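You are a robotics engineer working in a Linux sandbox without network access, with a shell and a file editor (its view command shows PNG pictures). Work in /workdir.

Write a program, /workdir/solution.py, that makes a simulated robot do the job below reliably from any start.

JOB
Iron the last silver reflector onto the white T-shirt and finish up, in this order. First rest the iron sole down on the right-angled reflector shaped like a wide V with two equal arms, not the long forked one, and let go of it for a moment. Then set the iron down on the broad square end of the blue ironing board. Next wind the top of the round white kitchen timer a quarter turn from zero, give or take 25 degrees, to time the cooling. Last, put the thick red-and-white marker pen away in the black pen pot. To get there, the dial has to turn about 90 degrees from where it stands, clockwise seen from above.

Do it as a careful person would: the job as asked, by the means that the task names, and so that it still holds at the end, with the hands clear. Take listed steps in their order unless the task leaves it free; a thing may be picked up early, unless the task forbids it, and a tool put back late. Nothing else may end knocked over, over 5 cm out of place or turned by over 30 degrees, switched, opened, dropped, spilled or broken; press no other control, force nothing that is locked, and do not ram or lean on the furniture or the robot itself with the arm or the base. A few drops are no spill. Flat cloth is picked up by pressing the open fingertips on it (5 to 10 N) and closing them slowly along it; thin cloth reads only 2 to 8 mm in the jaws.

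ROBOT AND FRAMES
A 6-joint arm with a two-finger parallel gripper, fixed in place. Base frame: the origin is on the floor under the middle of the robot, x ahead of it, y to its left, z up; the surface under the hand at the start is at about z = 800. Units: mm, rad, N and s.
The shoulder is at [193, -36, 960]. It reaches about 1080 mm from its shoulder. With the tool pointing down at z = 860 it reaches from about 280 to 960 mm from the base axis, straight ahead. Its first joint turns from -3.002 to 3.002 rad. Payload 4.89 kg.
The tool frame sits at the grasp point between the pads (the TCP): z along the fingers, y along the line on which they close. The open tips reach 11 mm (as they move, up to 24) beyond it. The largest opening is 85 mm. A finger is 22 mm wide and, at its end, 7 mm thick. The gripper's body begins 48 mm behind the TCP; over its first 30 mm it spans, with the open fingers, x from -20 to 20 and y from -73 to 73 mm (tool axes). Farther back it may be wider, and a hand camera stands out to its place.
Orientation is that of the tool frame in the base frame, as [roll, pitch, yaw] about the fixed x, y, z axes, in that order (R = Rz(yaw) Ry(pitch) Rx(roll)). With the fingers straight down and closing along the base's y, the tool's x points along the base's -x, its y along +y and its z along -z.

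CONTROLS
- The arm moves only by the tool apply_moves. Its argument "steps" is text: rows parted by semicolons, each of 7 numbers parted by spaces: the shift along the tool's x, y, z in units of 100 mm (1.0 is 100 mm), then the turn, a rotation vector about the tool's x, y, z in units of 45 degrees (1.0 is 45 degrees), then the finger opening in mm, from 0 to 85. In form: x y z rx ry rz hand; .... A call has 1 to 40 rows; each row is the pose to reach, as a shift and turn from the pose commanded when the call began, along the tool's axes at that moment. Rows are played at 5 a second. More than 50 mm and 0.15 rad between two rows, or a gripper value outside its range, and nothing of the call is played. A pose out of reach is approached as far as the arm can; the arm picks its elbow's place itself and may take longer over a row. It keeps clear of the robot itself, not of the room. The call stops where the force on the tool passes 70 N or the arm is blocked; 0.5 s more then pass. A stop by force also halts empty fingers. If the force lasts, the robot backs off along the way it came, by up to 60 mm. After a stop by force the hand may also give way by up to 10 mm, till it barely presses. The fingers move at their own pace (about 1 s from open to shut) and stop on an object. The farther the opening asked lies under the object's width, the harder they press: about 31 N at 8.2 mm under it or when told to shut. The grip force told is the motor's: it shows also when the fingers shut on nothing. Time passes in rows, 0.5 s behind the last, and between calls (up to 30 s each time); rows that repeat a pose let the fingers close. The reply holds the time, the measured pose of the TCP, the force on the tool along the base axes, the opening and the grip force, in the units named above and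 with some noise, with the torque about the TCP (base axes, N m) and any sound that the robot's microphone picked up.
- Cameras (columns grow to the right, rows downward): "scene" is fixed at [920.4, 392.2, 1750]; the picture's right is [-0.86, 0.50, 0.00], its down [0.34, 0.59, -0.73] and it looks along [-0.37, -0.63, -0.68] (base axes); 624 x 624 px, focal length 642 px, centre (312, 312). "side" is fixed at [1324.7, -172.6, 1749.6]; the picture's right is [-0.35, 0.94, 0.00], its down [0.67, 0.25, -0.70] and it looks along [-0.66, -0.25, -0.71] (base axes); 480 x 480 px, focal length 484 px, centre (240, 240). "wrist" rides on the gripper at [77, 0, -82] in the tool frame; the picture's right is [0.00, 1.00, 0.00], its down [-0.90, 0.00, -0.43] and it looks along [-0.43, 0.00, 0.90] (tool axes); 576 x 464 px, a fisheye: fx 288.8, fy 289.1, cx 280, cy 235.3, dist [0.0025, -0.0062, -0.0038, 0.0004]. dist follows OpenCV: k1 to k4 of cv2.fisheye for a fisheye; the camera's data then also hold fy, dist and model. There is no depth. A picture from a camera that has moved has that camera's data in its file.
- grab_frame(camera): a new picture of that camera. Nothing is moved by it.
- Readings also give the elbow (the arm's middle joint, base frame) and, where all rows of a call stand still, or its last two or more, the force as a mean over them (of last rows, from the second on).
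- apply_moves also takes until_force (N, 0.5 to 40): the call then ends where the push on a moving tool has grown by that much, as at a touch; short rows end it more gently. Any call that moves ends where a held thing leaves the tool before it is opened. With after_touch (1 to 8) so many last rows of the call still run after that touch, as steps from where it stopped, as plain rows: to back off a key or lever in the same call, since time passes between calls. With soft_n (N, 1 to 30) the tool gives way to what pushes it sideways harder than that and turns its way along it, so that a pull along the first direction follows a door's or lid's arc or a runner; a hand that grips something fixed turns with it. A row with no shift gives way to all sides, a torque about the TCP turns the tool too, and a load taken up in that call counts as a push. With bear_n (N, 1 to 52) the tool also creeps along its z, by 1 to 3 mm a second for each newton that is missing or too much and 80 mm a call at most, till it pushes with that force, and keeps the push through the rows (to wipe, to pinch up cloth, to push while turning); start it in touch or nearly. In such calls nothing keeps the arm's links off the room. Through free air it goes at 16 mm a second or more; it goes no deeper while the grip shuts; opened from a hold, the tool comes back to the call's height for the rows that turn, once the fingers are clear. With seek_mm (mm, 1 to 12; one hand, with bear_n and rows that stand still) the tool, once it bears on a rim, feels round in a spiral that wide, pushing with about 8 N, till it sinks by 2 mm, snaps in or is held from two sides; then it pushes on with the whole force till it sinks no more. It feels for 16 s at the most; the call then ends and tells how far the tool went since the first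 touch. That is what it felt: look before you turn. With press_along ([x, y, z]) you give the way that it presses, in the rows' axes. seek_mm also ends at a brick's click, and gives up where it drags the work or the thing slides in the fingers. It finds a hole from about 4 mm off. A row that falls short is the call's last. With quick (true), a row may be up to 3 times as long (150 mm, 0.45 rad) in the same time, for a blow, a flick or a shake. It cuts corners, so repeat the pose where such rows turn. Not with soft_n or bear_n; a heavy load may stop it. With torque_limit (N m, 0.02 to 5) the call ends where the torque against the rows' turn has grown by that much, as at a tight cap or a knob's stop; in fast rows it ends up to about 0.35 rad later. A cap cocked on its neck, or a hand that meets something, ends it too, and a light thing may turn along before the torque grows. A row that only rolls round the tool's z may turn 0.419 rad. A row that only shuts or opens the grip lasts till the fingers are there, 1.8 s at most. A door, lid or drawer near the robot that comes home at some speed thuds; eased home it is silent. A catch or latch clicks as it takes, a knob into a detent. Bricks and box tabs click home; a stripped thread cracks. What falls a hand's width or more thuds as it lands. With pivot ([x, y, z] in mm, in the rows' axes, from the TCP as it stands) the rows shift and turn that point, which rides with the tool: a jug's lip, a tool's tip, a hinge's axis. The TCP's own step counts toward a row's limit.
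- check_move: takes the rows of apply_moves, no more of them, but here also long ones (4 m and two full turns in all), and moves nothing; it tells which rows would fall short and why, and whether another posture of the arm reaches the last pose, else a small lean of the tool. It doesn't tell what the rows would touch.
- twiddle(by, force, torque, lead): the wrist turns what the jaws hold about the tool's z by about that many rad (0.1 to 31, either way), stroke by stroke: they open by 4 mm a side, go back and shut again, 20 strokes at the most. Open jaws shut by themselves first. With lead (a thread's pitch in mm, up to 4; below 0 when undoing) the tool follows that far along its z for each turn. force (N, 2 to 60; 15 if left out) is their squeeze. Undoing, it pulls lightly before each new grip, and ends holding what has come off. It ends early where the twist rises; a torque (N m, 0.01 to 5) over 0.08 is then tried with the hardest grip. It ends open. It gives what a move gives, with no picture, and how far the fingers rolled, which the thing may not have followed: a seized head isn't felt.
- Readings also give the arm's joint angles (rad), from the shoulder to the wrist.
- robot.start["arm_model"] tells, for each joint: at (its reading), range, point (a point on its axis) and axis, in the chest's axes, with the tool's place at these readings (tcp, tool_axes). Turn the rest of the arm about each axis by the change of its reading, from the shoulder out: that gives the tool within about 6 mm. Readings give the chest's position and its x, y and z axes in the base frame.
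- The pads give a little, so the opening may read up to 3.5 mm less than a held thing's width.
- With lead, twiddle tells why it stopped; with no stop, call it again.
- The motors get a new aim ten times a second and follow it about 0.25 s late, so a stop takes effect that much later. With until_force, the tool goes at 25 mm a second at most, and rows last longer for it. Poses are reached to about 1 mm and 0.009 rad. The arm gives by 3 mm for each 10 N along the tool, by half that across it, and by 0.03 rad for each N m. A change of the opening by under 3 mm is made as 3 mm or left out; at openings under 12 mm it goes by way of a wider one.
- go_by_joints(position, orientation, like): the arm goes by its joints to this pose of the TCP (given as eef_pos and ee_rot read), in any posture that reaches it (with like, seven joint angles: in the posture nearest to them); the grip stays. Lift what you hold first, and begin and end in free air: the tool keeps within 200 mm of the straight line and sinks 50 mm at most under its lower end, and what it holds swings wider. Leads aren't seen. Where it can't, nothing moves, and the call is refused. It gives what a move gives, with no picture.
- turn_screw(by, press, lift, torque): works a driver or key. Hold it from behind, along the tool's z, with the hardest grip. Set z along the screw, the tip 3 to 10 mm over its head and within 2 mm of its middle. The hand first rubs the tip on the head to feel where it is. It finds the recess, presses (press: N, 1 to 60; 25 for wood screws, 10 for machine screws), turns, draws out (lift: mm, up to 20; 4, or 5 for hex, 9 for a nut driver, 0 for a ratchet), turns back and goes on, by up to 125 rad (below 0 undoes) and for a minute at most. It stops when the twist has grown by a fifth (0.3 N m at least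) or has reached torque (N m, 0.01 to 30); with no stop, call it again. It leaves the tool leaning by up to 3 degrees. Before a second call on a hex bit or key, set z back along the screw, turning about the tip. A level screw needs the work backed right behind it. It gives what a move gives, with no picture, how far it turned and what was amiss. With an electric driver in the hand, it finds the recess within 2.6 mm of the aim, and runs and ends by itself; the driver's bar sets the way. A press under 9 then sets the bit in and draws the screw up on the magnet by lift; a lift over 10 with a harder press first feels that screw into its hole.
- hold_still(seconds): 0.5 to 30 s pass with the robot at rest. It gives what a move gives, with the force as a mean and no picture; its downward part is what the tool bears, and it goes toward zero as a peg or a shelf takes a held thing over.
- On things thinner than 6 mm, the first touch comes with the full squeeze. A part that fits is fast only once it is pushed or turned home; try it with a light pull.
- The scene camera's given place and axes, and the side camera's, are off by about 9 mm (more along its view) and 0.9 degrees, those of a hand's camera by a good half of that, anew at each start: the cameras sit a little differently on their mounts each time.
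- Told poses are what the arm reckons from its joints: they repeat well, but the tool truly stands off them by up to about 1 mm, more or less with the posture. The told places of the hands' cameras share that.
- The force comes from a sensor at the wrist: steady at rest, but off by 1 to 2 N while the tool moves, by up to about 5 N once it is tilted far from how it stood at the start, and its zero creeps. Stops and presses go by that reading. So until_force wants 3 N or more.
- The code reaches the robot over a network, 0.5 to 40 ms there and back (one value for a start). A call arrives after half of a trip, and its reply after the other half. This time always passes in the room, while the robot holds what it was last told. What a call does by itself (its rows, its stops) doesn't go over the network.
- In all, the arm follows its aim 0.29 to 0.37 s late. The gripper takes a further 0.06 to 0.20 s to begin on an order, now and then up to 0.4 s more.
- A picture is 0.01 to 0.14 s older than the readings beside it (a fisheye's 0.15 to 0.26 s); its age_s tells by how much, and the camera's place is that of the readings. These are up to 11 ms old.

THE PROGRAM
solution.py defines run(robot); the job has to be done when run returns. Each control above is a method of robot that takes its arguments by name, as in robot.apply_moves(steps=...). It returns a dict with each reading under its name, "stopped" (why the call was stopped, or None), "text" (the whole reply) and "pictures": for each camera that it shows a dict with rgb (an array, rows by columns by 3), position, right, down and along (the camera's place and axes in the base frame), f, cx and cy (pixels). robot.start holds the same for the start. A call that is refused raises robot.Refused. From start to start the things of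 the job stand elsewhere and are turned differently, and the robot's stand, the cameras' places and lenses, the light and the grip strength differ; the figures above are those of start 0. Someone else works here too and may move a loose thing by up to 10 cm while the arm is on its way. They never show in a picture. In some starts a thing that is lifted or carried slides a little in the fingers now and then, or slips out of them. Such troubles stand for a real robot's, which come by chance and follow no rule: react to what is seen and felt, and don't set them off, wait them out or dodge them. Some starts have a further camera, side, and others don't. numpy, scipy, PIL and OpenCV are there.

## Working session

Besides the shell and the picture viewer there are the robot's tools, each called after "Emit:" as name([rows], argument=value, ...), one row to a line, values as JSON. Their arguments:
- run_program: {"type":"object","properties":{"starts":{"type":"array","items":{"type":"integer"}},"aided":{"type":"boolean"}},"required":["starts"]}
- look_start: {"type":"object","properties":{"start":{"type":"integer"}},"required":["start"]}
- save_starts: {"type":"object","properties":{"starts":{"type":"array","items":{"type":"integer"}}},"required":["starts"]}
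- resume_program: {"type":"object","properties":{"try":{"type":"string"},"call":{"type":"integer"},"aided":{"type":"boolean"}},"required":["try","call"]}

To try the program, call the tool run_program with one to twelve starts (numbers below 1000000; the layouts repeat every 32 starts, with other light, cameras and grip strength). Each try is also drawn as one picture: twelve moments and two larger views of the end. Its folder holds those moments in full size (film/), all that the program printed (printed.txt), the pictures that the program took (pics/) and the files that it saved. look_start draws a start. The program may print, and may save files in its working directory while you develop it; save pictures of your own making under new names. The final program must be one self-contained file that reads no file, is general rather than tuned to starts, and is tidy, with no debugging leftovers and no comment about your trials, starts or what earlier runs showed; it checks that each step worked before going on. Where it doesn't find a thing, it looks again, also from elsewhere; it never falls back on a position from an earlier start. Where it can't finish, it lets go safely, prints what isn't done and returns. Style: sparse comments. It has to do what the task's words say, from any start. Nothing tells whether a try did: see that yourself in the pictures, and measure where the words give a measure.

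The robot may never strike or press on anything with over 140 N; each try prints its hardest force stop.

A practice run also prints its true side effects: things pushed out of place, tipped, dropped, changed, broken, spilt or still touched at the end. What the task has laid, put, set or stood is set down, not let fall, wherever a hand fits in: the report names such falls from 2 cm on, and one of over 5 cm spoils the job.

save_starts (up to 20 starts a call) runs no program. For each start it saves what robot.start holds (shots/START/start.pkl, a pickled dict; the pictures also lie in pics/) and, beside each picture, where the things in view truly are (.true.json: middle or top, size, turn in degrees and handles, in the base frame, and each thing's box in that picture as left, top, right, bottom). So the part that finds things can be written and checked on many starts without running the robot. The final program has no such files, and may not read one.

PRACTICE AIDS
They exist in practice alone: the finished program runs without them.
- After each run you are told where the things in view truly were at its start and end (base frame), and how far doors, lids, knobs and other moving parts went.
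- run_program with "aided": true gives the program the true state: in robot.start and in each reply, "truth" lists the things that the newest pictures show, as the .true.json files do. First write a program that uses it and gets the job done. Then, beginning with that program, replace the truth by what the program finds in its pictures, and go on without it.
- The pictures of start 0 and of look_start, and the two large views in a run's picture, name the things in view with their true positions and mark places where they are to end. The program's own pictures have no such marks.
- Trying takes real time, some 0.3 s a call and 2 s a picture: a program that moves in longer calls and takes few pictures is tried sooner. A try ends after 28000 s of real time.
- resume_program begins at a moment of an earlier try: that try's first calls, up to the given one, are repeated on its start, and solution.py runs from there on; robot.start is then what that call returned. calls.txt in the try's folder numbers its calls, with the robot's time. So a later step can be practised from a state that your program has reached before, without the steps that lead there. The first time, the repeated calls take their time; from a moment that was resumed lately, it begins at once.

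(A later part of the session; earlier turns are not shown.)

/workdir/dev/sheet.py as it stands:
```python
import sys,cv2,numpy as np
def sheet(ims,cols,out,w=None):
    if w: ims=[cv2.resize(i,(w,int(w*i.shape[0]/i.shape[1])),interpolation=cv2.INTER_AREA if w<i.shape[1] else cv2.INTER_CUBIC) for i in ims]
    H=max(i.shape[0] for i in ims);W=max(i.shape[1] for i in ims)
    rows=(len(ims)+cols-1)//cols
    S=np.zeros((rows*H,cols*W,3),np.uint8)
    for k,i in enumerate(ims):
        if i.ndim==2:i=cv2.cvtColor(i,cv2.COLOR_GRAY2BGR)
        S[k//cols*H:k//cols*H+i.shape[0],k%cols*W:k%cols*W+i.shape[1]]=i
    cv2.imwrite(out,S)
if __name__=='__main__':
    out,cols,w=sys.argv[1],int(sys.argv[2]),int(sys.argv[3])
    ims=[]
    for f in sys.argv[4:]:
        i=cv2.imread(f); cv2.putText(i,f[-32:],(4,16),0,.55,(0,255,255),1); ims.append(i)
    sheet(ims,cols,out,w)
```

```bash
cd /workdir && sed -n 730,1010p solution.py; cat dev/build.sh; python -m pyflakes solution.py; awk 'length>120' solution.py
```

```text
                risk += 2 * (abs(askew) > 1.85 and rot[:, 2] @ heading(iron.yaw) < 0.2)
                risk += 3 * sum(rot[:, 2] @ tried > 0.97 for tried in self.bad_grasps)
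                for off, shift in product(np.radians(range(-150, 151, 10)), np.linspace(0, leeway, 4)):
                    turn = wrap(facing - free) + off - askew
                    cost = risk + 2 * abs(off) + 0.3 * abs(turn) + (shift / 16) ** 2
                    options.append((cost, grasp, turn, shift))
        for cost, grasp, turn, shift in by_cost(options):
            rot = grasp[0][1]
            over, end = above(goal + shift * inward - 17 * heading(iron.yaw + turn), 153), spin(UP, turn) @ rot
            if not self.arm.reaches((over, end), (over - 50 * UP, end), (over - 40 * UP - 70 * end[:, 2], end)):
                continue
            for span in ((0, 1), (0.2, 0.7)):
                way = paced(lambda s: (lifted + s * (over - lifted), spin(UP, np.interp(s, span, (0, turn))) @ rot),
                            28, 0.09)
                if self.arm.reaches(*grasp, *way):
                    yield Plan(cost, grasp + way)
                    break

    def reach_handle(self, handle, rot):
        """After a bad grasp the fingers come down beside that place and sweep the cord out of their way."""
        hand = self.hand
        entry = handle + (0, 25, -12)[len(self.bad_grasps) % 3] * heading(self.known[IRON].yaw)
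        if not self.arm.reaches((entry - 60 * rot[:, 2], rot), (entry, rot)):
            entry = handle
        hand.line(entry - 60 * rot[:, 2], step=8, rest=2)
        hand.feel(entry, 30, step=5)
        if np.linalg.norm(hand.pos - entry) > 16 or hand.opening > hand.width + 8:
            return False
        hand.line(handle, step=5)
        return True

    def carry_iron(self, plans):
        hand = self.hand
        _, (handle, rot), lifted, *way = self.begin(plans, "the iron")
        handle = handle + self.confirm(IRON)
        roll = abs(rot[2, 1])
        hand.width = 46 + 22 * roll
        if self.reach_handle(handle, rot):
            if IRON.refine([hand.view()], self.known[IRON]).score < 0.7 * IRON.sure:
                raise Failed("the iron is no longer where it was")
            hand.jaws(0)
        if not 26 < hand.opening < (34.5 + 10 * roll if len(self.bad_grasps) < 2 else 42):
            self.bad_grasps.append(rot[:, 2])
            raise Failed("the fingers missed the iron's handle or caught its cord")
        self.held = IRON
        hand.line(*lifted, step=8, rest=2)
        self.check_grip()
        hand.move(way, rest=2)
        self.check_grip()
        self.lower_iron()
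        self.check_grip()
        self.let_go()
        self.bad_grasps = []

    def lower_iron(self):
        """Down until the board bears all of its weight."""
        hand = self.hand
        unloaded = hand.force[2] + IRON_WEIGHT
        hand.feel(above(hand.pos, 104), 8)
        for _ in range(8):
            if hand.force[2] > unloaded or hand.opening < 20 or hand.pos[2] < TOP + 106:
                break
            hand.play([(hand.pos - 2.5 * UP, hand.rot)] * 3)

    def move_iron(self, goal, facing, leeway):
        if not self.known[IRON].score:
            self.locate(IRON)
        self.carry_iron(self.iron_plans(goal, facing, leeway))
        self.robot.hold_still(seconds=1.5)
        if apart(self.locate(IRON).pos, goal) > leeway + 22:
            raise Failed("the iron does not stand where it should")

    def press_reflector(self):
        if CHEVRON not in self.seen:
            self.locate(CHEVRON)
        if IRON not in self.seen:
            self.locate(IRON)
        self.move_iron(self.known[CHEVRON].pos, self.board.yaw + 0.8 * self.near_side(), 6)
        self.rested = self.known[IRON].pos

    def park_iron(self):
        if self.rested is None:
            self.press_reflector()
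        self.move_iron(self.on_board(8, 0), bearing(self.arm.root - self.board.pos), 30)
        if apart(self.locate(CHEVRON).pos, self.rested) > 40:
            self.rested = None
            raise Failed("the reflector was not under the iron")

    # ---- the timer

    def pointer_bearing(self, first):
        """Which way the red mark on the timer's base faces, or None if no side shows it."""
        timer, tried = self.known[TIMER], []
        for spacing, side in product((1, 0.5), first + np.radians(sorted(range(-168, 169, 24), key=abs))):
            if any(abs(wrap(side - other)) < spacing for other in tried):
                continue
            poses = [(above(timer.pos + 35 * heading(side), height), hand_down(side, pitch))
                     for height, pitch in ((132, -0.45), (120, -0.2), (110, 0), (100, 0.2))]
            routes = (self.hand.route(*pose, self.obstacles()) for pose in poses if self.arm.reaches(pose)
                      and self.arm.clearance(self.arm.joints(*pose), 85, self.obstacles()) > 15)
            route = next((route for route in routes if route and self.hand.allows(route)), None)
            if route is None:
                continue
            self.hand.move(route, rest=2)
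            tried.append(side)
            view = self.hand.view()
            seen = TIMER.refine([view], timer)
            if seen.score < 0.4 or apart(seen.pos, timer.pos) > 25:
                raise Failed("the timer is no longer where it was")
            middle = seen.pos - heading(side) * ((seen.pos - timer.pos) @ heading(side))
            angles = side + np.radians(np.arange(-60, 61))
            wall = [[above(middle + 31 * heading(angle), z) for angle in angles] for z in range(22, 33)]
            red = view.sample(np.array(wall), "red")[0].mean(axis=0)
            if red.max() > 0.08 and max(red[0], red[-1]) < red.max() / 2:
                return np.average(angles, weights=red * (red > red.max() / 2))
        return None

    def grip_dial(self, sweep):
        hand = self.hand
        grip = above(self.known[TIMER].pos, 59)
        plans = []
        for yaw in np.radians(range(0, 360, 10)):
            poses = [(grip + 70 * UP, hand_down(yaw))]
            poses += [(grip - 5 * UP, hand_down(yaw + turn)) for turn in np.linspace(0, sweep + 0.05, 7)]
            if self.arm.reaches(*poses):
                joints = [self.arm.joints(*pose) for pose in poses]
                gap = min(self.arm.clearance(q, 85, self.obstacles(but=TIMER)) for q in joints)
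                plans.append(Plan(max(30 - gap, 0) + abs(joints[0][5] - hand.q[5]), poses))
        rot = self.begin(by_cost(plans), "the timer")[0][1]
        grip += self.confirm(TIMER) / 2
        self.known[TIMER] = Spot(0, above(grip, TIMER.height), 0)
        if hand.feel(grip, 6, step=5):
            raise Failed("something is in the way of the timer")
        # A first squeeze across the later one centres the timer under the hand.
        self.squeeze_dial(55)
        hand.jaws(82)
        hand.line(grip, spin(UP, sweep) @ rot)
        self.squeeze_dial(45)

    def squeeze_dial(self, width):
        self.hand.jaws(width)
        if not 57 < self.hand.opening < 68:
            raise Failed("the fingers missed the timer")

    def turn_dial(self, angle):
        hand = self.hand
        self.grip_dial(max(angle, 1.5))
        # Bearing down keeps the loose base from turning along.
        push, rest = min(0.65 * hand.squeeze, 23), hand.force[2]
        for _ in range(3):
            depth = min(0.3 * (push - hand.force[2] + rest), hand.pos[2] - TOP - 53)
            if depth > 0.3:
                hand.line(hand.pos - depth * UP, step=2, rest=2)
        start = hand.pos, hand.rot
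        hand.play(straight(start, (hand.pos - angle * UP, spin(UP, -angle) @ hand.rot), turn=0.08))
        self.wound += wrap(bearing(start[1][:, 0]) - bearing(hand.rot[:, 0]))
        hand.line(hand.pos + 0.3 * max(hand.force[2] - rest, 0) * UP)
        hand.jaws(85)
        hand.line(above(hand.pos, 130), step=20)

    def wind_timer(self):
        """A turn of the hand counts only as far as the pointer on the base stays behind."""
        self.locate(TIMER)
        before = None
        for _ in range(5):
            now = self.pointer_bearing(bearing(self.hand.rot[:, 0]) if before is None else before)
            if before is not None and now is not None:
                self.wound -= wrap(before - now)
            if self.wound > WINDING - np.radians(14):
                return
            self.turn_dial(WINDING - self.wound)
            before = now
        raise Failed("the timer's base turns along")

    # ---- the marker

    def marker_plans(self, marker):
        """Slanted grasps near one end, from which a swing of the hand stands the marker up."""
        plans = []
        for yaw, pitch in product(marker.yaw + np.array([0, np.pi]), np.radians([45, 38, 52, 30, 22])):
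            pos = above(marker.pos - (44 + 23 * np.sin(pitch) - 11 * np.cos(pitch)) * heading(yaw),
                        23.3 * np.cos(pitch) + 11 * np.sin(pitch))
            poses = [(pos + lift * UP, hand_down(yaw, pitch)) for lift in (60, 0, -8, 100)]
            if self.arm.reaches(*poses):
                q = self.arm.joints(*poses[1])
                gap = self.arm.clearance(q, 40, self.obstacles())
                cost = max(25 - gap, 0) + 20 * max(q[2] - 2.4, 0) + 10 * abs(pitch - np.pi / 4) + 0.3 * abs(q[5])
                plans.append(Plan(cost, poses))
        return by_cost(plans)

    def pick_marker(self):
        """Returns the marker's far end in the tool frame."""
        hand = self.hand
        marker = self.locate(MARKER)
        pos, rot = self.begin(self.marker_plans(marker), "the marker")[1]
        nudge = self.confirm(MARKER)
        hand.width = 40
        hand.line(pos + nudge + 28 * UP, step=15, rest=2)
        if not hand.feel(pos + nudge - 8 * UP, 4, step=2) or hand.pos[2] > pos[2] + 8:
            raise Failed("the fingers did not get down beside the marker")
        hand.line(hand.pos + 1.5 * UP)
        hand.jaws(0)
        if not 13 < hand.opening < 26:
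            raise Failed("the fingers missed the marker")
        tip = (marker.pos + nudge + MARKER_LENGTH / 2 * heading(bearing(rot[:, 0])) - hand.pos) @ rot
        self.held, self.marker_grasp, hand.load = MARKER, (hand.pos, rot), [(*tip, 10)]
        hand.line(hand.pos + 40 * UP, step=12)
        return tip

    def pot_plans(self, pot, tip):
        pitch = np.arcsin(self.marker_grasp[1][2, 0]) - np.pi / 2
        plans = []
        for yaw, lean in product(np.radians(range(0, 360, 15)), (0, 0.2)):
            rot = hand_down(yaw, pitch + lean)
            foot = pot.pos + 50 * lean * heading(yaw)
            poses = [(above(foot, height) - rot @ tip, rot) for height in (130, 30, -6)]
            if self.arm.reaches(*poses, (poses[2][0] - 70 * rot[:, 2], rot)):
                q = self.arm.joints(*poses[2])
                gap = self.arm.clearance(q, 45, self.obstacles(but=POT))
                cost = max(40 - gap, 0) + 20 * max(q[2] - 2.3, 0) + 5 * lean + np.abs(q - self.hand.q).max()
                plans.append(Plan(cost, poses))
        return by_cost(plans)

    def marker_in_pot(self):
        """Whether two views agree on a red end standing out of the pot."""
        pot = self.locate(POT)
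        first = self.hand.view()
        away = unit(pot.pos - first.origin) + 0.6 * heading(bearing(pot.pos - self.on_board(-400, 0)))
        second = self.look_at(pot.pos, aslant=away * (1, 1, 0))
        grid = np.vstack([level_grid(above(pot.pos, z), 60, 2) for z in (115, 123, 131, 139)])
        red = np.minimum(first.sample(grid, "red")[0], second.sample(grid, "red")[0])
        return (red > 0.1).sum() > 15

    def pot_stands(self, pot, within):
        self.check_grip()
        seen = best(POT.search([self.hand.view()], pot.pos, 130))
        return seen.score > 0.8 * POT.sure and apart(seen.pos, pot.pos) < within

    def lower_into_pot(self, pot, tip):
        """True once the marker stands on the floor of the pot."""
        hand = self.hand
        self.check_grip()
        over, inside, bottom = (pos for pos, _ in self.begin(self.pot_plans(pot, tip), "the pen pot"))
        if not self.pot_stands(pot, 12):
            return False
        if not hand.feel(inside, 4, step=5):
            hand.feel(bottom, 3, step=1.5)
        if self.pot_stands(pot, 20) and hand.pos[2] < inside[2] + 10:
            return True
        hand.line(over, step=20)
        return False

    def stow_marker(self):
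        if self.marker_grasp and self.marker_in_pot():
            return
        pot = self.known[POT] if POT in self.seen else self.locate(POT)
        tip = self.pick_marker()
        if not any(self.lower_into_pot(self.locate(POT) if again else pot, tip) for again in range(3)):
            raise Failed("the marker did not go into the pen pot")
        self.let_go()
        if not self.marker_in_pot():
            raise Failed("the marker is not in the pen pot")


def run(robot):
    job = Job(robot)
    steps = [("look round", job.look_round),
             ("rest the iron on the V reflector", job.press_reflector),
             ("set the iron down on the square end of the board", job.park_iron),
             ("wind the timer", job.wind_timer),
             ("put the marker in the pen pot", job.stow_marker)]
    for done, (_, step) in enumerate(steps):
        try:
            job.attempt(step)
        except (Failed, robot.Refused) as trouble:
            print(f"Stopped: {trouble}. Not done:", "; ".join(name for name, _ in steps[done:]))
            break
    else:
        print("All done.")
#!/bin/bash
# build.sh [dev]: lines starting with "#D " are switched on in a dev build and removed otherwise
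cd /workdir
cat src/*.py | sed -E 's/^( *)#D /\1/' > dev/sol.py
if [ "$1" = dev ]; then cp dev/sol.py solution.py; elif [ "$1" = final ]; then cat src/*.py | grep -vE '^ *#D ' > solution.py; fi
python3.13: No module named pyflakes
```

```bash
cd /workdir && tail -5 src/c_find.py | cat -A | cut -c1-80; head -4 src/d_arm.py | cat -A | cut -c1-80; tail -3 solution.py | cat -A; python - <<'E'
import ast,re,collections
s=open('solution.py').read()
t=ast.parse(s)
names=[n.name for n in ast.walk(t) if isinstance(n,(ast.FunctionDef,ast.ClassDef))]
names+=[x.id for n in t.body if isinstance(n,ast.Assign) for x in n.targets if isinstance(x,ast.Name)]
names+=[a.asname or a.name for n in t.body if isinstance(n,(ast.Import,ast.ImportFrom)) for a in n.names]
names+=list({n.attr for n in ast.walk(t) if isinstance(n,ast.Attribute) and isinstance(n.ctx,ast.Store)})
for n in names:
    if len(re.findall(r'\b'+n+r'\b',s))<2: print('unused',n)
print(re.findall(r'\n{4,}',s))
E
```

```text
MARKER = Pattern("marker", 10, 84, 2, marker_looks, "red", blob=11, anchor=44, s
TIMER = Pattern("timer", 46, 45, 1.5, timer_looks, "pale", blob=20, anchor=0, su
POT = Pot()$
$
$
$
# ---------------------------------------------------------------- moving$
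$
def hand_down(yaw, pitch=0.0, roll=0.0):$
            break$
    else:$
        print("All done.")$
unused run
['\n\n\n\n']
```

```bash
cd /workdir && python - <<'E'
p='src/c_find.py'
s=open(p).read().rstrip('\n')+'\n'
open(p,'w').write(s)
E
dev/build.sh final && python -m py_compile solution.py && grep -n -B4 -- '- moving' solution.py && grep -c '#D' solution.py
```

```text
332-MARKER = Pattern("marker", 10, 84, 2, marker_looks, "red", blob=11, anchor=44, sure=0.66)
333-TIMER = Pattern("timer", 46, 45, 1.5, timer_looks, "pale", blob=20, anchor=0, sure=0.8, turns=1)
334-POT = Pot()
335-
336:# ---------------------------------------------------------------- moving
0
```

```bash
cd /workdir && echo >> src/c_find.py && dev/build.sh final && python -m py_compile solution.py && grep -n -B4 -- '- moving' solution.py && cp solution.py dev/final_v1.py
```

```text
333-TIMER = Pattern("timer", 46, 45, 1.5, timer_looks, "pale", blob=20, anchor=0, sure=0.8, turns=1)
334-POT = Pot()
335-
336-
337:# ---------------------------------------------------------------- moving
```

Emit:
run_program(starts=[101,206,311,416,521,626,731,836,941,1046,1151,1256])

```text
start 101: the program ran to its end; ended at 240 s after 124 calls; force stops 0; side effects: none; picture: runs/020_start101/film.png
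truly, at the start (base frame, mm): iron middle [867.0, 411.0, 872.0], turned -161.0 degrees; chevron reflector middle [765.0, -80.0, 803.0], its own corners [[739.0, -42.0, 804.0], [739.0, -118.0, 805.0], [801.0, -80.0, 802.0], [801.0, -80.0, 802.0]], 100% lying open; ironing board square end top [820.0, -320.0, 800.0], turned -90.0 degrees; dial middle [490.0, -72.0, 848.0], turned to 0.0 degrees (shut 0.0, open 355.0); laundry marker middle [335.0, 396.0, 809.0], turned -112.0 degrees; pen pot middle [427.0, -237.0, 849.0], turned -9.0 degrees; kitchen timer middle [490.0, -72.0, 817.0], turned -3.0 degrees
truly, at the end (base frame, mm): iron middle [802.0, -307.0, 872.0], turned 158.0 degrees; chevron reflector middle [765.0, -80.0, 802.0], its own corners [[739.0, -43.0, 804.0], [739.0, -118.0, 802.0], [801.0, -80.0, 802.0], [801.0, -80.0, 802.0]], 100% lying open; ironing board square end top [820.0, -320.0, 800.0], turned -90.0 degrees; dial middle [492.0, -68.0, 848.0], turned to 92.4 degrees (shut 0.0, open 355.0); laundry marker middle [426.0, -238.0, 872.0], turned 51.0 degrees; pen pot middle [427.0, -237.0, 849.0], turned -9.0 degrees; kitchen timer middle [492.0, -68.0, 817.0], turned -4.0 degrees; iron power slider middle [750.0, -285.0, 927.0], slid to 13.0 (shut 0.0, open 13.0); iron heat dial middle [822.0, -315.0, 868.0], turned to 200.0 degrees (shut 0.0, open 270.0)
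truly, parts that move: dial turns from 0 (shut) to 355 (open) degrees: 0 at the start, 0 to 100.1 on the way, 92.4 at the end; iron power slider slides from 0 (shut) to 13 (open) mm: 13 at the start, 13 to 13 on the way, 13 at the end; iron heat dial turns from 0 (shut) to 270 (open) degrees: 200 at the start, 200 to 200 on the way, 200 at the end
All done.

start 206: the program ran to its end; ended at 250 s after 124 calls; force stops 0; side effects: none; picture: runs/020_start206/film.png
truly, at the start (base frame, mm): iron middle [986.0, -303.0, 872.0], turned 89.0 degrees; chevron reflector middle [520.0, -633.0, 803.0], its own corners [[528.0, -587.0, 804.0], [475.0, -641.0, 805.0], [546.0, -659.0, 802.0], [546.0, -659.0, 802.0]], 100% lying open; ironing board square end top [389.0, -841.0, 800.0], turned -135.0 degrees; dial middle [288.0, -326.0, 848.0], turned to 0.0 degrees (shut 0.0, open 355.0); laundry marker middle [652.0, -21.0, 809.0], turned -89.0 degrees; pen pot middle [16.0, -483.0, 849.0], turned -131.0 degrees; kitchen timer middle [288.0, -326.0, 817.0], turned -170.0 degrees
truly, at the end (base frame, mm): iron middle [372.0, -840.0, 872.0], turned 111.0 degrees; chevron reflector middle [520.0, -633.0, 802.0], its own corners [[528.0, -587.0, 804.0], [475.0, -641.0, 802.0], [546.0, -659.0, 802.0], [546.0, -659.0, 802.0]], 100% lying open; ironing board square end top [389.0, -841.0, 800.0], turned -135.0 degrees; dial middle [287.0, -329.0, 848.0], turned to 91.0 degrees (shut 0.0, open 355.0); laundry marker middle [11.0, -482.0, 872.0], turned 113.0 degrees; pen pot middle [16.0, -483.0, 849.0], turned -131.0 degrees; kitchen timer middle [287.0, -329.0, 817.0], turned -172.0 degrees
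truly, parts that move: dial turns from 0 (shut) to 355 (open) degrees: 0 at the start, 0 to 98.1 on the way, 91 at the end; iron power slider slides from 0 (shut) to 13 (open) mm: 13 at the start, 13 to 13 on the way, 13 at the end; iron heat dial turns from 0 (shut) to 270 (open) degrees: 200 at the start, 200 to 200 on the way, 200 at the end
All done.

start 311: the program ran to its end; ended at 269 s after 128 calls; force stops 0; side effects: none; picture: runs/020_start311/film.png
truly, at the start (base frame, mm): iron middle [844.0, 637.0, 872.0], turned -161.0 degrees; chevron reflector middle [765.0, -30.0, 803.0], its own corners [[739.0, 8.0, 804.0], [739.0, -68.0, 805.0], [801.0, -30.0, 802.0], [801.0, -30.0, 802.0]], 100% lying open; ironing board square end top [820.0, -270.0, 800.0], turned -90.0 degrees; dial middle [373.0, 236.0, 848.0], turned to 0.0 degrees (shut 0.0, open 355.0); laundry marker middle [422.0, 379.0, 809.0], turned -154.0 degrees; pen pot middle [452.0, -293.0, 849.0], turned -37.0 degrees
truly, at the end (base frame, mm): iron middle [807.0, -275.0, 872.0], turned 161.0 degrees; chevron reflector middle [765.0, -30.0, 802.0], its own corners [[738.0, 7.0, 802.0], [739.0, -68.0, 803.0], [801.0, -30.0, 802.0], [801.0, -30.0, 802.0]], 100% lying open; ironing board square end top [820.0, -270.0, 800.0], turned -90.0 degrees; dial middle [374.0, 236.0, 848.0], turned to 93.1 degrees (shut 0.0, open 355.0); laundry marker middle [453.0, -294.0, 872.0], turned -129.0 degrees; pen pot middle [452.0, -293.0, 849.0], turned -37.0 degrees; iron power slider middle [753.0, -257.0, 927.0], slid to 13.0 (shut 0.0, open 13.0); iron heat dial middle [827.0, -282.0, 868.0], turned to 200.0 degrees (shut 0.0, open 270.0)
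truly, parts that move: dial turns from 0 (shut) to 355 (open) degrees: 0 at the start, 0 to 100.3 on the way, 93.1 at the end; iron power slider slides from 0 (shut) to 13 (open) mm: 13 at the start, 13 to 13 on the way, 13 at the end; iron heat dial turns from 0 (shut) to 270 (open) degrees: 200 at the start, 200 to 200 on the way, 200 at the end
All done.

start 416: the program ran to its end; ended at 306 s after 164 calls; force stops 0; side effects: none; picture: runs/020_start416/film.png
truly, at the start (base frame, mm): iron middle [925.0, -274.0, 872.0], turned 24.0 degrees; chevron reflector middle [485.0, -668.0, 803.0], its own corners [[492.0, -623.0, 804.0], [439.0, -676.0, 805.0], [510.0, -694.0, 802.0], [510.0, -694.0, 802.0]], 100% lying open; ironing board square end top [354.0, -877.0, 800.0], turned -135.0 degrees; dial middle [363.0, -184.0, 848.0], turned to 0.0 degrees (shut 0.0, open 355.0); laundry marker middle [617.0, -117.0, 809.0], turned -59.0 degrees; pen pot middle [178.0, -459.0, 849.0], turned 161.0 degrees; kitchen timer middle [363.0, -184.0, 817.0], turned 116.0 degrees; drop-shaped reflector middle [628.0, -544.0, 802.0], its own corners [[636.0, -529.0, 802.0], [598.0, -543.0, 802.0], [632.0, -561.0, 802.0], [658.0, -543.0, 802.0]], 100% lying open; wavy reflector middle [633.0, -577.0, 802.0], its own corners [[671.0, -548.0, 802.0], [587.0, -608.0, 802.0], [592.0, -610.0, 802.0], [672.0, -581.0, 802.0]], 100% lying open
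truly, at the end (base frame, mm): iron middle [335.0, -872.0, 872.0], turned 108.0 degrees; chevron reflector middle [484.0, -668.0, 802.0], its own corners [[492.0, -623.0, 803.0], [438.0, -675.0, 802.0], [509.0, -694.0, 802.0], [509.0, -694.0, 802.0]], 100% lying open; ironing board square end top [354.0, -877.0, 800.0], turned -135.0 degrees; dial middle [363.0, -184.0, 848.0], turned to 88.6 degrees (shut 0.0, open 355.0); laundry marker middle [174.0, -460.0, 872.0], turned -165.0 degrees; pen pot middle [178.0, -459.0, 849.0], turned 161.0 degrees; iron power slider middle [318.0, -818.0, 927.0], slid to 13.0 (shut 0.0, open 13.0); iron heat dial middle [342.0, -892.0, 868.0], turned to 200.0 degrees (shut 0.0, open 270.0); kitchen timer middle [363.0, -184.0, 817.0], turned 113.0 degrees; drop-shaped reflector middle [628.0, -544.0, 802.0], its own corners [[636.0, -529.0, 802.0], [598.0, -543.0, 802.0], [632.0, -561.0, 802.0], [658.0, -543.0, 802.0]], 100% lying open; wavy reflector middle [633.0, -577.0, 802.0], its own corners [[671.0, -548.0, 802.0], [587.0, -608.0, 802.0], [592.0, -610.0, 802.0], [672.0, -581.0, 802.0]], 100% lying open; forked reflector middle [645.0, -648.0, 802.0], its own corners [[627.0, -605.0, 802.0], [627.0, -605.0, 802.0], [641.0, -706.0, 802.0], [682.0, -600.0, 802.0]], 100% lying open
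truly, parts that move: dial turns from 0 (shut) to 355 (open) degrees: 0 at the start, 0 to 96.2 on the way, 88.6 at the end; iron power slider slides from 0 (shut) to 13 (open) mm: 13 at the start, 13 to 13 on the way, 13 at the end; iron heat dial turns from 0 (shut) to 270 (open) degrees: 200 at the start, 200 to 200 on the way, 200 at the end
Trouble: the iron does not stand where it should.
Trouble: the fingers missed the iron's handle or caught its cord.
Trouble: a move was cut short.
All done.

start 521: the program ran to its end; ended at 302 s after 156 calls; force stops 0; side effects: none; picture: runs/020_start521/film.png
truly, at the start (base frame, mm): iron middle [1049.0, -238.0, 872.0], turned 19.0 degrees; chevron reflector middle [520.0, -633.0, 803.0], its own corners [[528.0, -587.0, 804.0], [475.0, -641.0, 805.0], [546.0, -659.0, 802.0], [546.0, -659.0, 802.0]], 100% lying open; ironing board square end top [389.0, -841.0, 800.0], turned -135.0 degrees; dial middle [315.0, -268.0, 848.0], turned to 0.0 degrees (shut 0.0, open 355.0); laundry marker middle [500.0, -281.0, 809.0], turned -108.0 degrees; pen pot middle [368.0, -382.0, 849.0], turned -30.0 degrees; kitchen timer middle [315.0, -268.0, 817.0], turned 171.0 degrees
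truly, at the end (base frame, mm): iron middle [373.0, -832.0, 872.0], turned 90.0 degrees; chevron reflector middle [520.0, -633.0, 802.0], its own corners [[528.0, -587.0, 802.0], [474.0, -641.0, 802.0], [546.0, -659.0, 802.0], [546.0, -659.0, 802.0]], 100% lying open; ironing board square end top [389.0, -841.0, 800.0], turned -135.0 degrees; dial middle [315.0, -270.0, 848.0], turned to 87.0 degrees (shut 0.0, open 355.0); laundry marker middle [369.0, -381.0, 872.0], turned -26.0 degrees; pen pot middle [368.0, -382.0, 849.0], turned -30.0 degrees; kitchen timer middle [315.0, -270.0, 817.0], turned 166.0 degrees; drop-shaped reflector middle [664.0, -509.0, 802.0], its own corners [[671.0, -493.0, 802.0], [633.0, -507.0, 802.0], [667.0, -525.0, 802.0], [693.0, -508.0, 802.0]], 100% lying open; wavy reflector middle [669.0, -542.0, 802.0], its own corners [[706.0, -513.0, 802.0], [622.0, -572.0, 802.0], [628.0, -575.0, 802.0], [707.0, -546.0, 802.0]], 100% lying open; forked reflector middle [681.0, -613.0, 802.0], its own corners [[663.0, -570.0, 802.0], [663.0, -570.0, 802.0], [676.0, -671.0, 802.0], [718.0, -564.0, 802.0]], 100% lying open; iron power slider middle [372.0, -775.0, 927.0], slid to 13.0 (shut 0.0, open 13.0); t-shirt middle [680.0, -583.0, 779.0], its own corners [[742.0, -221.0, 803.0], [329.0, -649.0, 803.0], [644.0, -863.0, 597.0], [960.0, -546.0, 597.0]], 72% lying open
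truly, parts that move: dial turns from 0 (shut) to 355 (open) degrees: 0 at the start, 0 to 95.8 on the way, 87 at the end; iron heat dial turns from 0 (shut) to 270 (open) degrees: 200 at the start, 200 to 200 on the way, 200 at the end; iron power slider slides from 0 (shut) to 13 (open) mm: 13 at the start, 13 to 13 on the way, 13 at the end
Trouble: the fingers missed the iron's handle or caught its cord.
Trouble: the fingers missed the marker.
All done.

start 626: the program ran to its end; ended at 249 s after 119 calls; force stops 0; side effects: none; picture: runs/020_start626/film.png
truly, at the start (base frame, mm): iron middle [997.0, -339.0, 872.0], turned 61.0 degrees; chevron reflector middle [520.0, -633.0, 803.0], its own corners [[528.0, -588.0, 804.0], [474.0, -641.0, 805.0], [545.0, -659.0, 802.0], [545.0, -659.0, 802.0]], 100% lying open; ironing board square end top [389.0, -841.0, 800.0], turned -135.0 degrees; dial middle [491.0, -81.0, 848.0], turned to 0.0 degrees (shut 0.0, open 355.0); laundry marker middle [600.0, -103.0, 809.0], turned 34.0 degrees; pen pot middle [28.0, -573.0, 849.0], turned 169.0 degrees; kitchen timer middle [491.0, -81.0, 817.0], turned 153.0 degrees
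truly, at the end (base frame, mm): iron middle [371.0, -836.0, 872.0], turned 111.0 degrees; chevron reflector middle [520.0, -633.0, 802.0], its own corners [[528.0, -588.0, 804.0], [474.0, -641.0, 802.0], [545.0, -659.0, 802.0], [545.0, -659.0, 802.0]], 100% lying open; ironing board square end top [389.0, -841.0, 800.0], turned -135.0 degrees; dial middle [490.0, -84.0, 848.0], turned to 90.7 degrees (shut 0.0, open 355.0); laundry marker middle [27.0, -574.0, 872.0], turned 16.0 degrees; pen pot middle [28.0, -573.0, 849.0], turned 169.0 degrees; iron heat dial middle [378.0, -855.0, 868.0], turned to 200.0 degrees (shut 0.0, open 270.0); pencil middle [-113.0, -849.0, 804.0], turned -126.0 degrees
truly, parts that move: dial turns from 0 (shut) to 355 (open) degrees: 0 at the start, 0 to 99.3 on the way, 90.7 at the end; iron power slider slides from 0 (shut) to 13 (open) mm: 13 at the start, 13 to 13 on the way, 13 at the end; iron heat dial turns from 0 (shut) to 270 (open) degrees: 200 at the start, 200 to 200 on the way, 200 at the end; linen spray bottle trigger turns from 0 (shut) to 20 (open) degrees: -0 at the start, -0 to -0 on the way, -0 at the end
All done.

start 731: the program ran to its end; ended at 253 s after 121 calls; force stops 0; side effects: none; picture: runs/020_start731/film.png
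truly, at the start (base frame, mm): iron middle [872.0, 578.0, 872.0], turned -82.0 degrees; chevron reflector middle [765.0, -30.0, 803.0], its own corners [[739.0, 8.0, 804.0], [739.0, -68.0, 805.0], [801.0, -30.0, 802.0], [801.0, -30.0, 802.0]], 100% lying open; ironing board square end top [820.0, -270.0, 800.0], turned -90.0 degrees; dial middle [483.0, 362.0, 848.0], turned to 0.0 degrees (shut 0.0, open 355.0); laundry marker middle [376.0, 170.0, 809.0], turned 128.0 degrees; pen pot middle [417.0, -341.0, 849.0], turned -27.0 degrees
truly, at the end (base frame, mm): iron middle [803.0, -280.0, 872.0], turned 160.0 degrees; chevron reflector middle [765.0, -30.0, 802.0], its own corners [[738.0, 8.0, 804.0], [738.0, -68.0, 802.0], [801.0, -31.0, 802.0], [801.0, -31.0, 802.0]], 100% lying open; ironing board square end top [820.0, -270.0, 800.0], turned -90.0 degrees; dial middle [484.0, 361.0, 848.0], turned to 92.7 degrees (shut 0.0, open 355.0); laundry marker middle [416.0, -342.0, 872.0], turned -91.0 degrees; pen pot middle [417.0, -341.0, 849.0], turned -27.0 degrees; pencil middle [470.0, -630.0, 804.0], turned -81.0 degrees; iron heat dial middle [822.0, -288.0, 868.0], turned to 200.0 degrees (shut 0.0, open 270.0); ruler middle [410.0, -650.0, 801.0], turned -94.0 degrees
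truly, parts that move: dial turns from 0 (shut) to 355 (open) degrees: 0 at the start, 0 to 99.4 on the way, 92.7 at the end; iron power slider slides from 0 (shut) to 13 (open) mm: 13 at the start, 13 to 13 on the way, 13 at the end; iron heat dial turns from 0 (shut) to 270 (open) degrees: 200 at the start, 200 to 200 on the way, 200 at the end
All done.

start 836: the program ran to its end; ended at 235 s after 127 calls; force stops 0; side effects: none; picture: runs/020_start836/film.png
truly, at the start (base frame, mm): iron middle [783.0, 638.0, 872.0], turned 139.0 degrees; chevron reflector middle [765.0, -30.0, 803.0], its own corners [[739.0, 8.0, 804.0], [739.0, -68.0, 805.0], [801.0, -30.0, 802.0], [801.0, -30.0, 802.0]], 100% lying open; ironing board square end top [820.0, -270.0, 800.0], turned -90.0 degrees; dial middle [504.0, 125.0, 848.0], turned to 0.0 degrees (shut 0.0, open 355.0); laundry marker middle [317.0, 417.0, 809.0], turned 161.0 degrees; pen pot middle [376.0, -341.0, 849.0], turned -3.0 degrees
truly, at the end (base frame, mm): iron middle [803.0, -273.0, 872.0], turned 160.0 degrees; chevron reflector middle [765.0, -30.0, 802.0], its own corners [[739.0, 8.0, 803.0], [739.0, -68.0, 802.0], [802.0, -30.0, 802.0], [802.0, -30.0, 802.0]], 100% lying open; ironing board square end top [820.0, -270.0, 800.0], turned -90.0 degrees; dial middle [508.0, 123.0, 848.0], turned to 91.2 degrees (shut 0.0, open 355.0); laundry marker middle [379.0, -344.0, 872.0], turned -148.0 degrees; pen pot middle [376.0, -341.0, 849.0], turned -3.0 degrees; iron power slider middle [749.0, -254.0, 927.0], slid to 13.0 (shut 0.0, open 13.0); pencil middle [470.0, -630.0, 804.0], turned -81.0 degrees; ruler middle [410.0, -650.0, 801.0], turned -94.0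 degrees; lint roller middle [310.0, -650.0, 826.0], turned -78.0 degrees
truly, parts that move: dial turns from 0 (shut) to 355 (open) degrees: 0 at the start, 0 to 98.5 on the way, 91.2 at the end; iron power slider slides from 0 (shut) to 13 (open) mm: 13 at the start, 13 to 13 on the way, 13 at the end; iron heat dial turns from 0 (shut) to 270 (open) degrees: 200 at the start, 200 to 200 on the way, 200 at the end; linen spray bottle trigger turns from 0 (shut) to 20 (open) degrees: -0 at the start, -0 to -0 on the way, -0 at the end
Trouble: the marker is no longer where it was.
All done.

start 941: the program ran to its end; ended at 235 s after 123 calls; force stops 0; side effects: none; picture: runs/020_start941/film.png
truly, at the start (base frame, mm): iron middle [907.0, 376.0, 872.0], turned -146.0 degrees; chevron reflector middle [815.0, -280.0, 803.0], its own corners [[789.0, -242.0, 804.0], [788.0, -318.0, 805.0], [851.0, -280.0, 802.0], [851.0, -280.0, 802.0]], 100% lying open; ironing board square end top [870.0, -520.0, 800.0], turned -90.0 degrees; dial middle [320.0, -214.0, 848.0], turned to 0.0 degrees (shut 0.0, open 355.0); laundry marker middle [465.0, 200.0, 809.0], turned -102.0 degrees; pen pot middle [338.0, -451.0, 849.0], turned -58.0 degrees; reflector strip middle [620.0, 360.0, 800.0], its own corners [[613.0, 431.0, 800.0], [603.0, 291.0, 800.0], [628.0, 289.0, 800.0], [638.0, 429.0, 800.0]], 100% lying open; iron power slider middle [860.0, 344.0, 927.0], slid to 13.0 (shut 0.0, open 13.0)
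truly, at the end (base frame, mm): iron middle [853.0, -536.0, 872.0], turned 147.0 degrees; chevron reflector middle [815.0, -280.0, 802.0], its own corners [[788.0, -243.0, 803.0], [788.0, -318.0, 802.0], [851.0, -280.0, 802.0], [851.0, -280.0, 802.0]], 100% lying open; ironing board square end top [870.0, -520.0, 800.0], turned -90.0 degrees; dial middle [320.0, -217.0, 848.0], turned to 91.8 degrees (shut 0.0, open 355.0); laundry marker middle [335.0, -454.0, 872.0], turned -28.0 degrees; pen pot middle [338.0, -451.0, 849.0], turned -58.0 degrees; kitchen timer middle [320.0, -217.0, 817.0], turned -178.0 degrees
truly, parts that move: dial turns from 0 (shut) to 355 (open) degrees: 0 at the start, 0 to 99.3 on the way, 91.8 at the end; iron power slider slides from 0 (shut) to 13 (open) mm: 13 at the start, 13 to 13 on the way, 13 at the end; iron heat dial turns from 0 (shut) to 270 (open) degrees: 200 at the start, 200 to 200 on the way, 200 at the end
All done.

start 1046: the program ran to its end; ended at 227 s after 120 calls; force stops 0; side effects: none; picture: runs/020_start1046/film.png
truly, at the start (base frame, mm): iron middle [943.0, -409.0, 873.0], turned -170.0 degrees; chevron reflector middle [555.0, -598.0, 803.0], its own corners [[563.0, -552.0, 804.0], [510.0, -605.0, 804.0], [581.0, -623.0, 802.0], [581.0, -623.0, 802.0]], 100% lying open; ironing board square end top [424.0, -806.0, 800.0], turned -135.0 degrees; dial middle [320.0, -168.0, 848.0], turned to 0.0 degrees (shut 0.0, open 355.0); laundry marker middle [549.0, 47.0, 809.0], turned 92.0 degrees; pen pot middle [227.0, -341.0, 849.0], turned -88.0 degrees
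truly, at the end (base frame, mm): iron middle [412.0, -801.0, 872.0], turned 114.0 degrees; chevron reflector middle [556.0, -598.0, 802.0], its own corners [[563.0, -552.0, 804.0], [510.0, -605.0, 802.0], [581.0, -623.0, 802.0], [581.0, -623.0, 802.0]], 100% lying open; ironing board square end top [424.0, -806.0, 800.0], turned -135.0 degrees; dial middle [317.0, -166.0, 848.0], turned to 93.9 degrees (shut 0.0, open 355.0); laundry marker middle [222.0, -343.0, 872.0], turned -122.0 degrees; pen pot middle [227.0, -342.0, 849.0], turned -88.0 degrees; kitchen timer middle [317.0, -166.0, 817.0], turned 50.0 degrees
truly, parts that move: dial turns from 0 (shut) to 355 (open) degrees: 0 at the start, 0 to 100.2 on the way, 93.9 at the end; iron power slider slides from 0 (shut) to 13 (open) mm: 13 at the start, 13 to 13 on the way, 13 at the end; iron heat dial turns from 0 (shut) to 270 (open) degrees: 200 at the start, 200 to 200 on the way, 200 at the end
All done.

start 1151: the program ran to its end; ended at 280 s after 132 calls; force stops 0; side effects: none; picture: runs/020_start1151/film.png
truly, at the start (base frame, mm): iron middle [816.0, 352.0, 872.0], turned 129.0 degrees; chevron reflector middle [765.0, -130.0, 803.0], its own corners [[739.0, -92.0, 804.0], [739.0, -168.0, 805.0], [801.0, -130.0, 802.0], [801.0, -130.0, 802.0]], 100% lying open; ironing board square end top [820.0, -370.0, 800.0], turned -90.0 degrees; dial middle [478.0, -124.0, 848.0], turned to 0.0 degrees (shut 0.0, open 355.0); laundry marker middle [302.0, 459.0, 809.0], turned -142.0 degrees; pen pot middle [311.0, -407.0, 849.0], turned -64.0 degrees; kitchen timer middle [478.0, -124.0, 817.0], turned 48.0 degrees
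truly, at the end (base frame, mm): iron middle [802.0, -376.0, 872.0], turned 154.0 degrees; chevron reflector middle [765.0, -130.0, 802.0], its own corners [[738.0, -92.0, 804.0], [738.0, -168.0, 802.0], [801.0, -130.0, 802.0], [801.0, -130.0, 802.0]], 100% lying open; ironing board square end top [820.0, -370.0, 800.0], turned -90.0 degrees; dial middle [477.0, -123.0, 848.0], turned to 89.9 degrees (shut 0.0, open 355.0); laundry marker middle [311.0, -409.0, 871.0], turned -140.0 degrees; pen pot middle [311.0, -407.0, 849.0], turned -64.0 degrees; kitchen timer middle [477.0, -123.0, 817.0], turned 48.0 degrees; pencil middle [470.0, -730.0, 804.0], turned -81.0 degrees; ruler middle [410.0, -750.0, 801.0], turned -94.0 degrees
truly, parts that move: dial turns from 0 (shut) to 355 (open) degrees: 0 at the start, 0 to 99.3 on the way, 89.9 at the end; iron power slider slides from 0 (shut) to 13 (open) mm: 13 at the start, 13 to 13 on the way, 13 at the end; iron heat dial turns from 0 (shut) to 270 (open) degrees: 200 at the start, 200 to 200 on the way, 200 at the end
All done.

start 1256: the program ran to its end; ended at 233 s after 121 calls; force stops 0; side effects: none; picture: runs/020_start1256/film.png
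truly, at the start (base frame, mm): iron middle [1037.0, -126.0, 872.0], turned 96.0 degrees; chevron reflector middle [520.0, -633.0, 803.0], its own corners [[528.0, -587.0, 804.0], [475.0, -641.0, 805.0], [546.0, -659.0, 802.0], [546.0, -659.0, 802.0]], 100% lying open; ironing board square end top [389.0, -841.0, 800.0], turned -135.0 degrees; dial middle [268.0, -317.0, 848.0], turned to 0.0 degrees (shut 0.0, open 355.0); laundry marker middle [518.0, 42.0, 809.0], turned -18.0 degrees; pen pot middle [84.0, -502.0, 849.0], turned -31.0 degrees; kitchen timer middle [268.0, -317.0, 817.0], turned 101.0 degrees
truly, at the end (base frame, mm): iron middle [372.0, -834.0, 872.0], turned 111.0 degrees; chevron reflector middle [520.0, -633.0, 802.0], its own corners [[528.0, -587.0, 804.0], [474.0, -641.0, 802.0], [546.0, -659.0, 802.0], [546.0, -659.0, 802.0]], 100% lying open; ironing board square end top [389.0, -841.0, 800.0], turned -135.0 degrees; dial middle [268.0, -317.0, 848.0], turned to 91.9 degrees (shut 0.0, open 355.0); laundry marker middle [81.0, -503.0, 872.0], turned -149.0 degrees; pen pot middle [84.0, -502.0, 849.0], turned -31.0 degrees; kitchen timer middle [268.0, -317.0, 817.0], turned 101.0 degrees
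truly, parts that move: dial turns from 0 (shut) to 355 (open) degrees: 0 at the start, 0 to 99.3 on the way, 91.9 at the end; iron power slider slides from 0 (shut) to 13 (open) mm: 13 at the start, 13 to 13 on the way, 13 at the end; iron heat dial turns from 0 (shut) to 270 (open) degrees: 200 at the start, 200 to 200 on the way, 200 at the end
All done.
```

View /workdir/runs/020_start416/film.png

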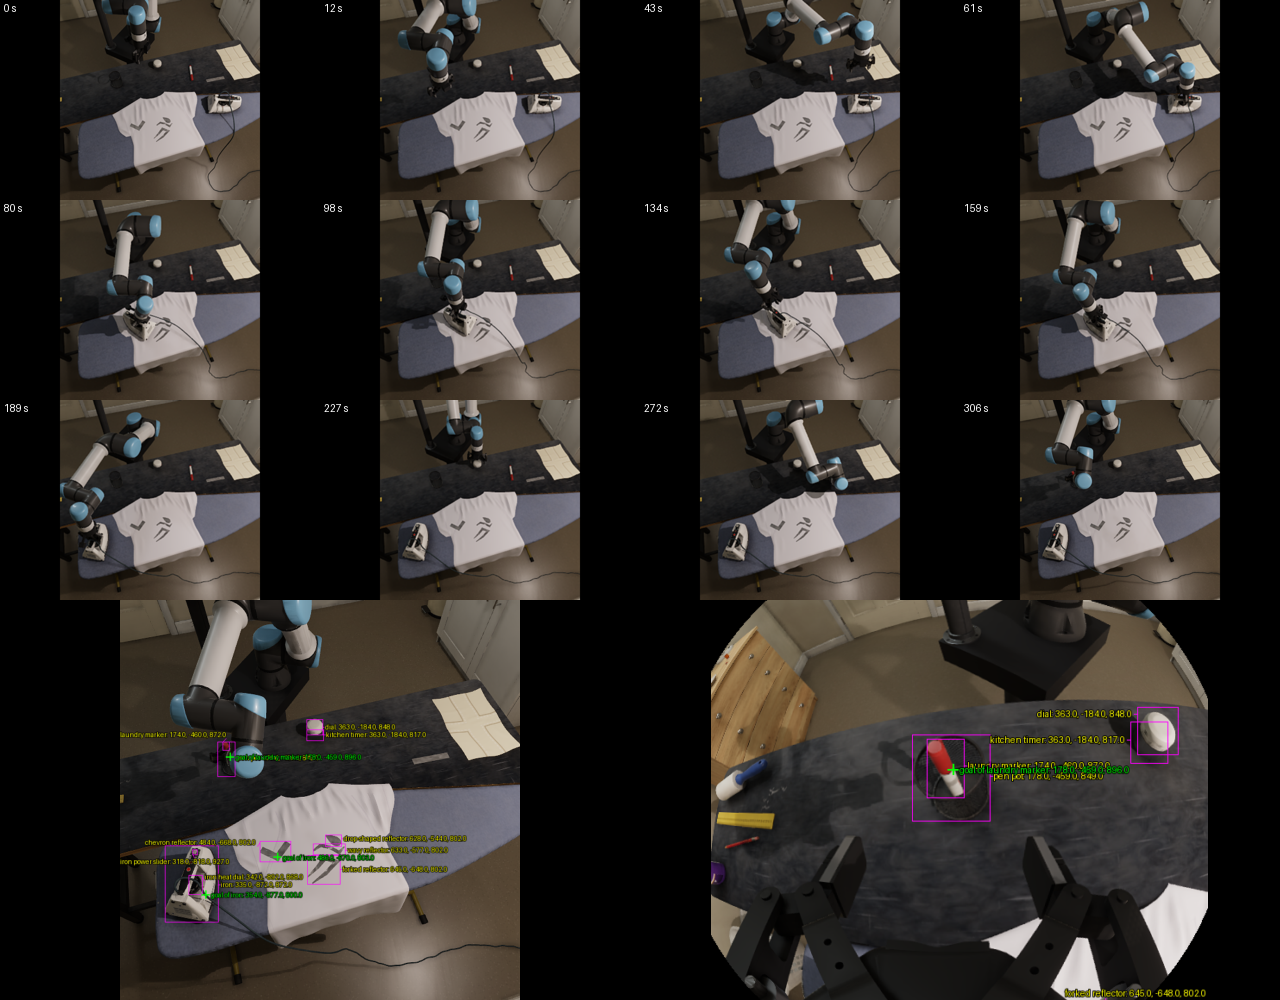

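```bash
cd /workdir && cut -c1-190 runs/020_start416/calls.txt | sed -n 1,100p; ls runs/020_start416 runs/020_start416/pics runs/020_start416/film | head -120 | tr '\n' ' '
```

```text
1 0.1 s grab_frame
2 0.1 s grab_frame
3 0.9 s check_move
4 6.9 s apply_moves
5 7.0 s grab_frame
6 7.0 s check_move
7 12.3 s apply_moves
8 12.3 s grab_frame
9 12.4 s check_move
10 16.1 s apply_moves
11 16.1 s grab_frame
12 16.2 s check_move
13 21.5 s apply_moves
14 21.5 s grab_frame
15 21.6 s check_move
16 26.4 s apply_moves
17 26.5 s grab_frame
18 43.0 s check_move
19 48.3 s apply_moves
20 48.3 s grab_frame
21 48.5 s check_move
22 53.6 s apply_moves
23 53.6 s grab_frame
24 54.0 s check_move
25 56.3 s apply_moves
26 56.3 s grab_frame
27 58.0 s apply_moves
28 61.1 s apply_moves
29 62.2 s apply_moves
30 62.2 s grab_frame
31 63.9 s apply_moves
32 66.4 s apply_moves
33 75.1 s apply_moves
34 79.0 s apply_moves
35 80.3 s apply_moves
36 81.6 s apply_moves
37 84.5 s apply_moves
38 86.3 s apply_moves
39 88.4 s hold_still
40 88.5 s check_move
41 91.3 s apply_moves
42 91.4 s grab_frame
43 91.6 s check_move
44 93.2 s apply_moves
45 93.3 s grab_frame
46 93.6 s check_move
47 96.3 s apply_moves
48 96.3 s grab_frame
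49 98.0 s apply_moves
50 101.5 s apply_moves
51 104.0 s apply_moves
52 105.9 s apply_moves
53 106.0 s check_move
54 109.0 s apply_moves
55 109.0 s grab_frame
56 109.4 s check_move
57 118.0 s apply_moves
58 119.1 s apply_moves
59 119.1 s grab_frame
60 121.1 s apply_moves
61 124.2 s apply_moves
62 126.2 s apply_moves
63 126.3 s grab_frame
64 128.2 s apply_moves
65 130.0 s apply_moves
66 132.1 s apply_moves
67 133.9 s apply_moves
68 134.0 s check_move
69 136.7 s apply_moves
70 136.7 s grab_frame
71 137.0 s check_move
72 139.3 s apply_moves
73 139.3 s grab_frame
74 141.3 s apply_moves
75 144.4 s apply_moves
76 146.4 s apply_moves
77 146.5 s grab_frame
78 148.2 s apply_moves
79 150.6 s apply_moves
80 152.3 s apply_moves
81 156.4 s apply_moves
82 157.7 s apply_moves
83 159.0 s apply_moves
84 162.0 s apply_moves
85 163.8 s apply_moves
86 165.9 s hold_still
87 165.9 s check_move
88 168.0 s apply_moves
89 168.0 s grab_frame
90 168.3 s check_move
91 170.4 s apply_moves
92 170.4 s grab_frame
93 172.0 s apply_moves
94 175.1 s apply_moves
95 176.0 s apply_moves
96 176.0 s grab_frame
97 177.9 s apply_moves
98 180.4 s apply_moves
99 185.0 s apply_moves
100 189.3 s apply_moves
runs/020_start416: calls.txt film film.png pics printed.txt solution.py  runs/020_start416/film: 00_0s.png 01_12s.png 02_43s.png 03_61s.png 04_80s.png 05_98s.png 06_134s.png 07_159s.png 08_189s.png 09_227s.png 10_272s.png 11_306s.png  runs/020_start416/pics: 000_scene.json 000_scene.png 000_side.json 000_side.png 000_wrist.json 000_wrist.png 001_scene.json 001_scene.png 002_side.json 002_side.png 006_wrist.json 006_wrist.png 010_wrist.json 010_wrist.png 013_wrist.json 013_wrist.png 017_wrist.json 017_wrist.png 020_wrist.json 020_wrist.png 026_wrist.json 026_wrist.png 030_wrist.json 030_wrist.png 033_wrist.json 033_wrist.png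 038_wrist.json 038_wrist.png 054_wrist.json 054_wrist.png 058_wrist.json 058_wrist.png 061_wrist.json 061_wrist.png 070_wrist.json 070_wrist.png 075_wrist.json 075_wrist.png 080_wrist.json 080_wrist.png 088_wrist.json 088_wrist.png 091_wrist.json 091_wrist.png 096_wrist.json 096_wrist.png 111_wrist.json 111_wrist.png 114_wrist.json 114_wrist.png 118_wrist.json 118_wrist.png 133_wrist.json 133_wrist.png 136_wrist.json 136_wrist.png 139_wrist.json 139_wrist.png 143_wrist.json 143_wrist.png 146_wrist.json 146_wrist.png 163_wrist.json 163_wrist.png 166_wrist.json 166_wrist.png 170_wrist.json 170_wrist.png 173_wrist.json 173_wrist.png 182_wrist.json 182_wrist.png 186_wrist.json 186_wrist.png 191_wrist.json 191_wrist.png 192_wrist.json 192_wrist.png 196_wrist.json 196_wrist.png 
```

```bash
cd /workdir && P=runs/020_start416/pics; python dev/sheet.py /tmp/s416.png 4 420 $P/026_wrist.png $P/033_wrist.png $P/038_wrist.png $P/054_wrist.png $P/058_wrist.png $P/061_wrist.png $P/070_wrist.png $P/075_wrist.png $P/080_wrist.png $P/088_wrist.png $P/096_wrist.png $P/111_wrist.png; cat runs/020_start416/printed.txt
```

```text
Trouble: the iron does not stand where it should.
Trouble: the fingers missed the iron's handle or caught its cord.
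Trouble: a move was cut short.
All done.
```

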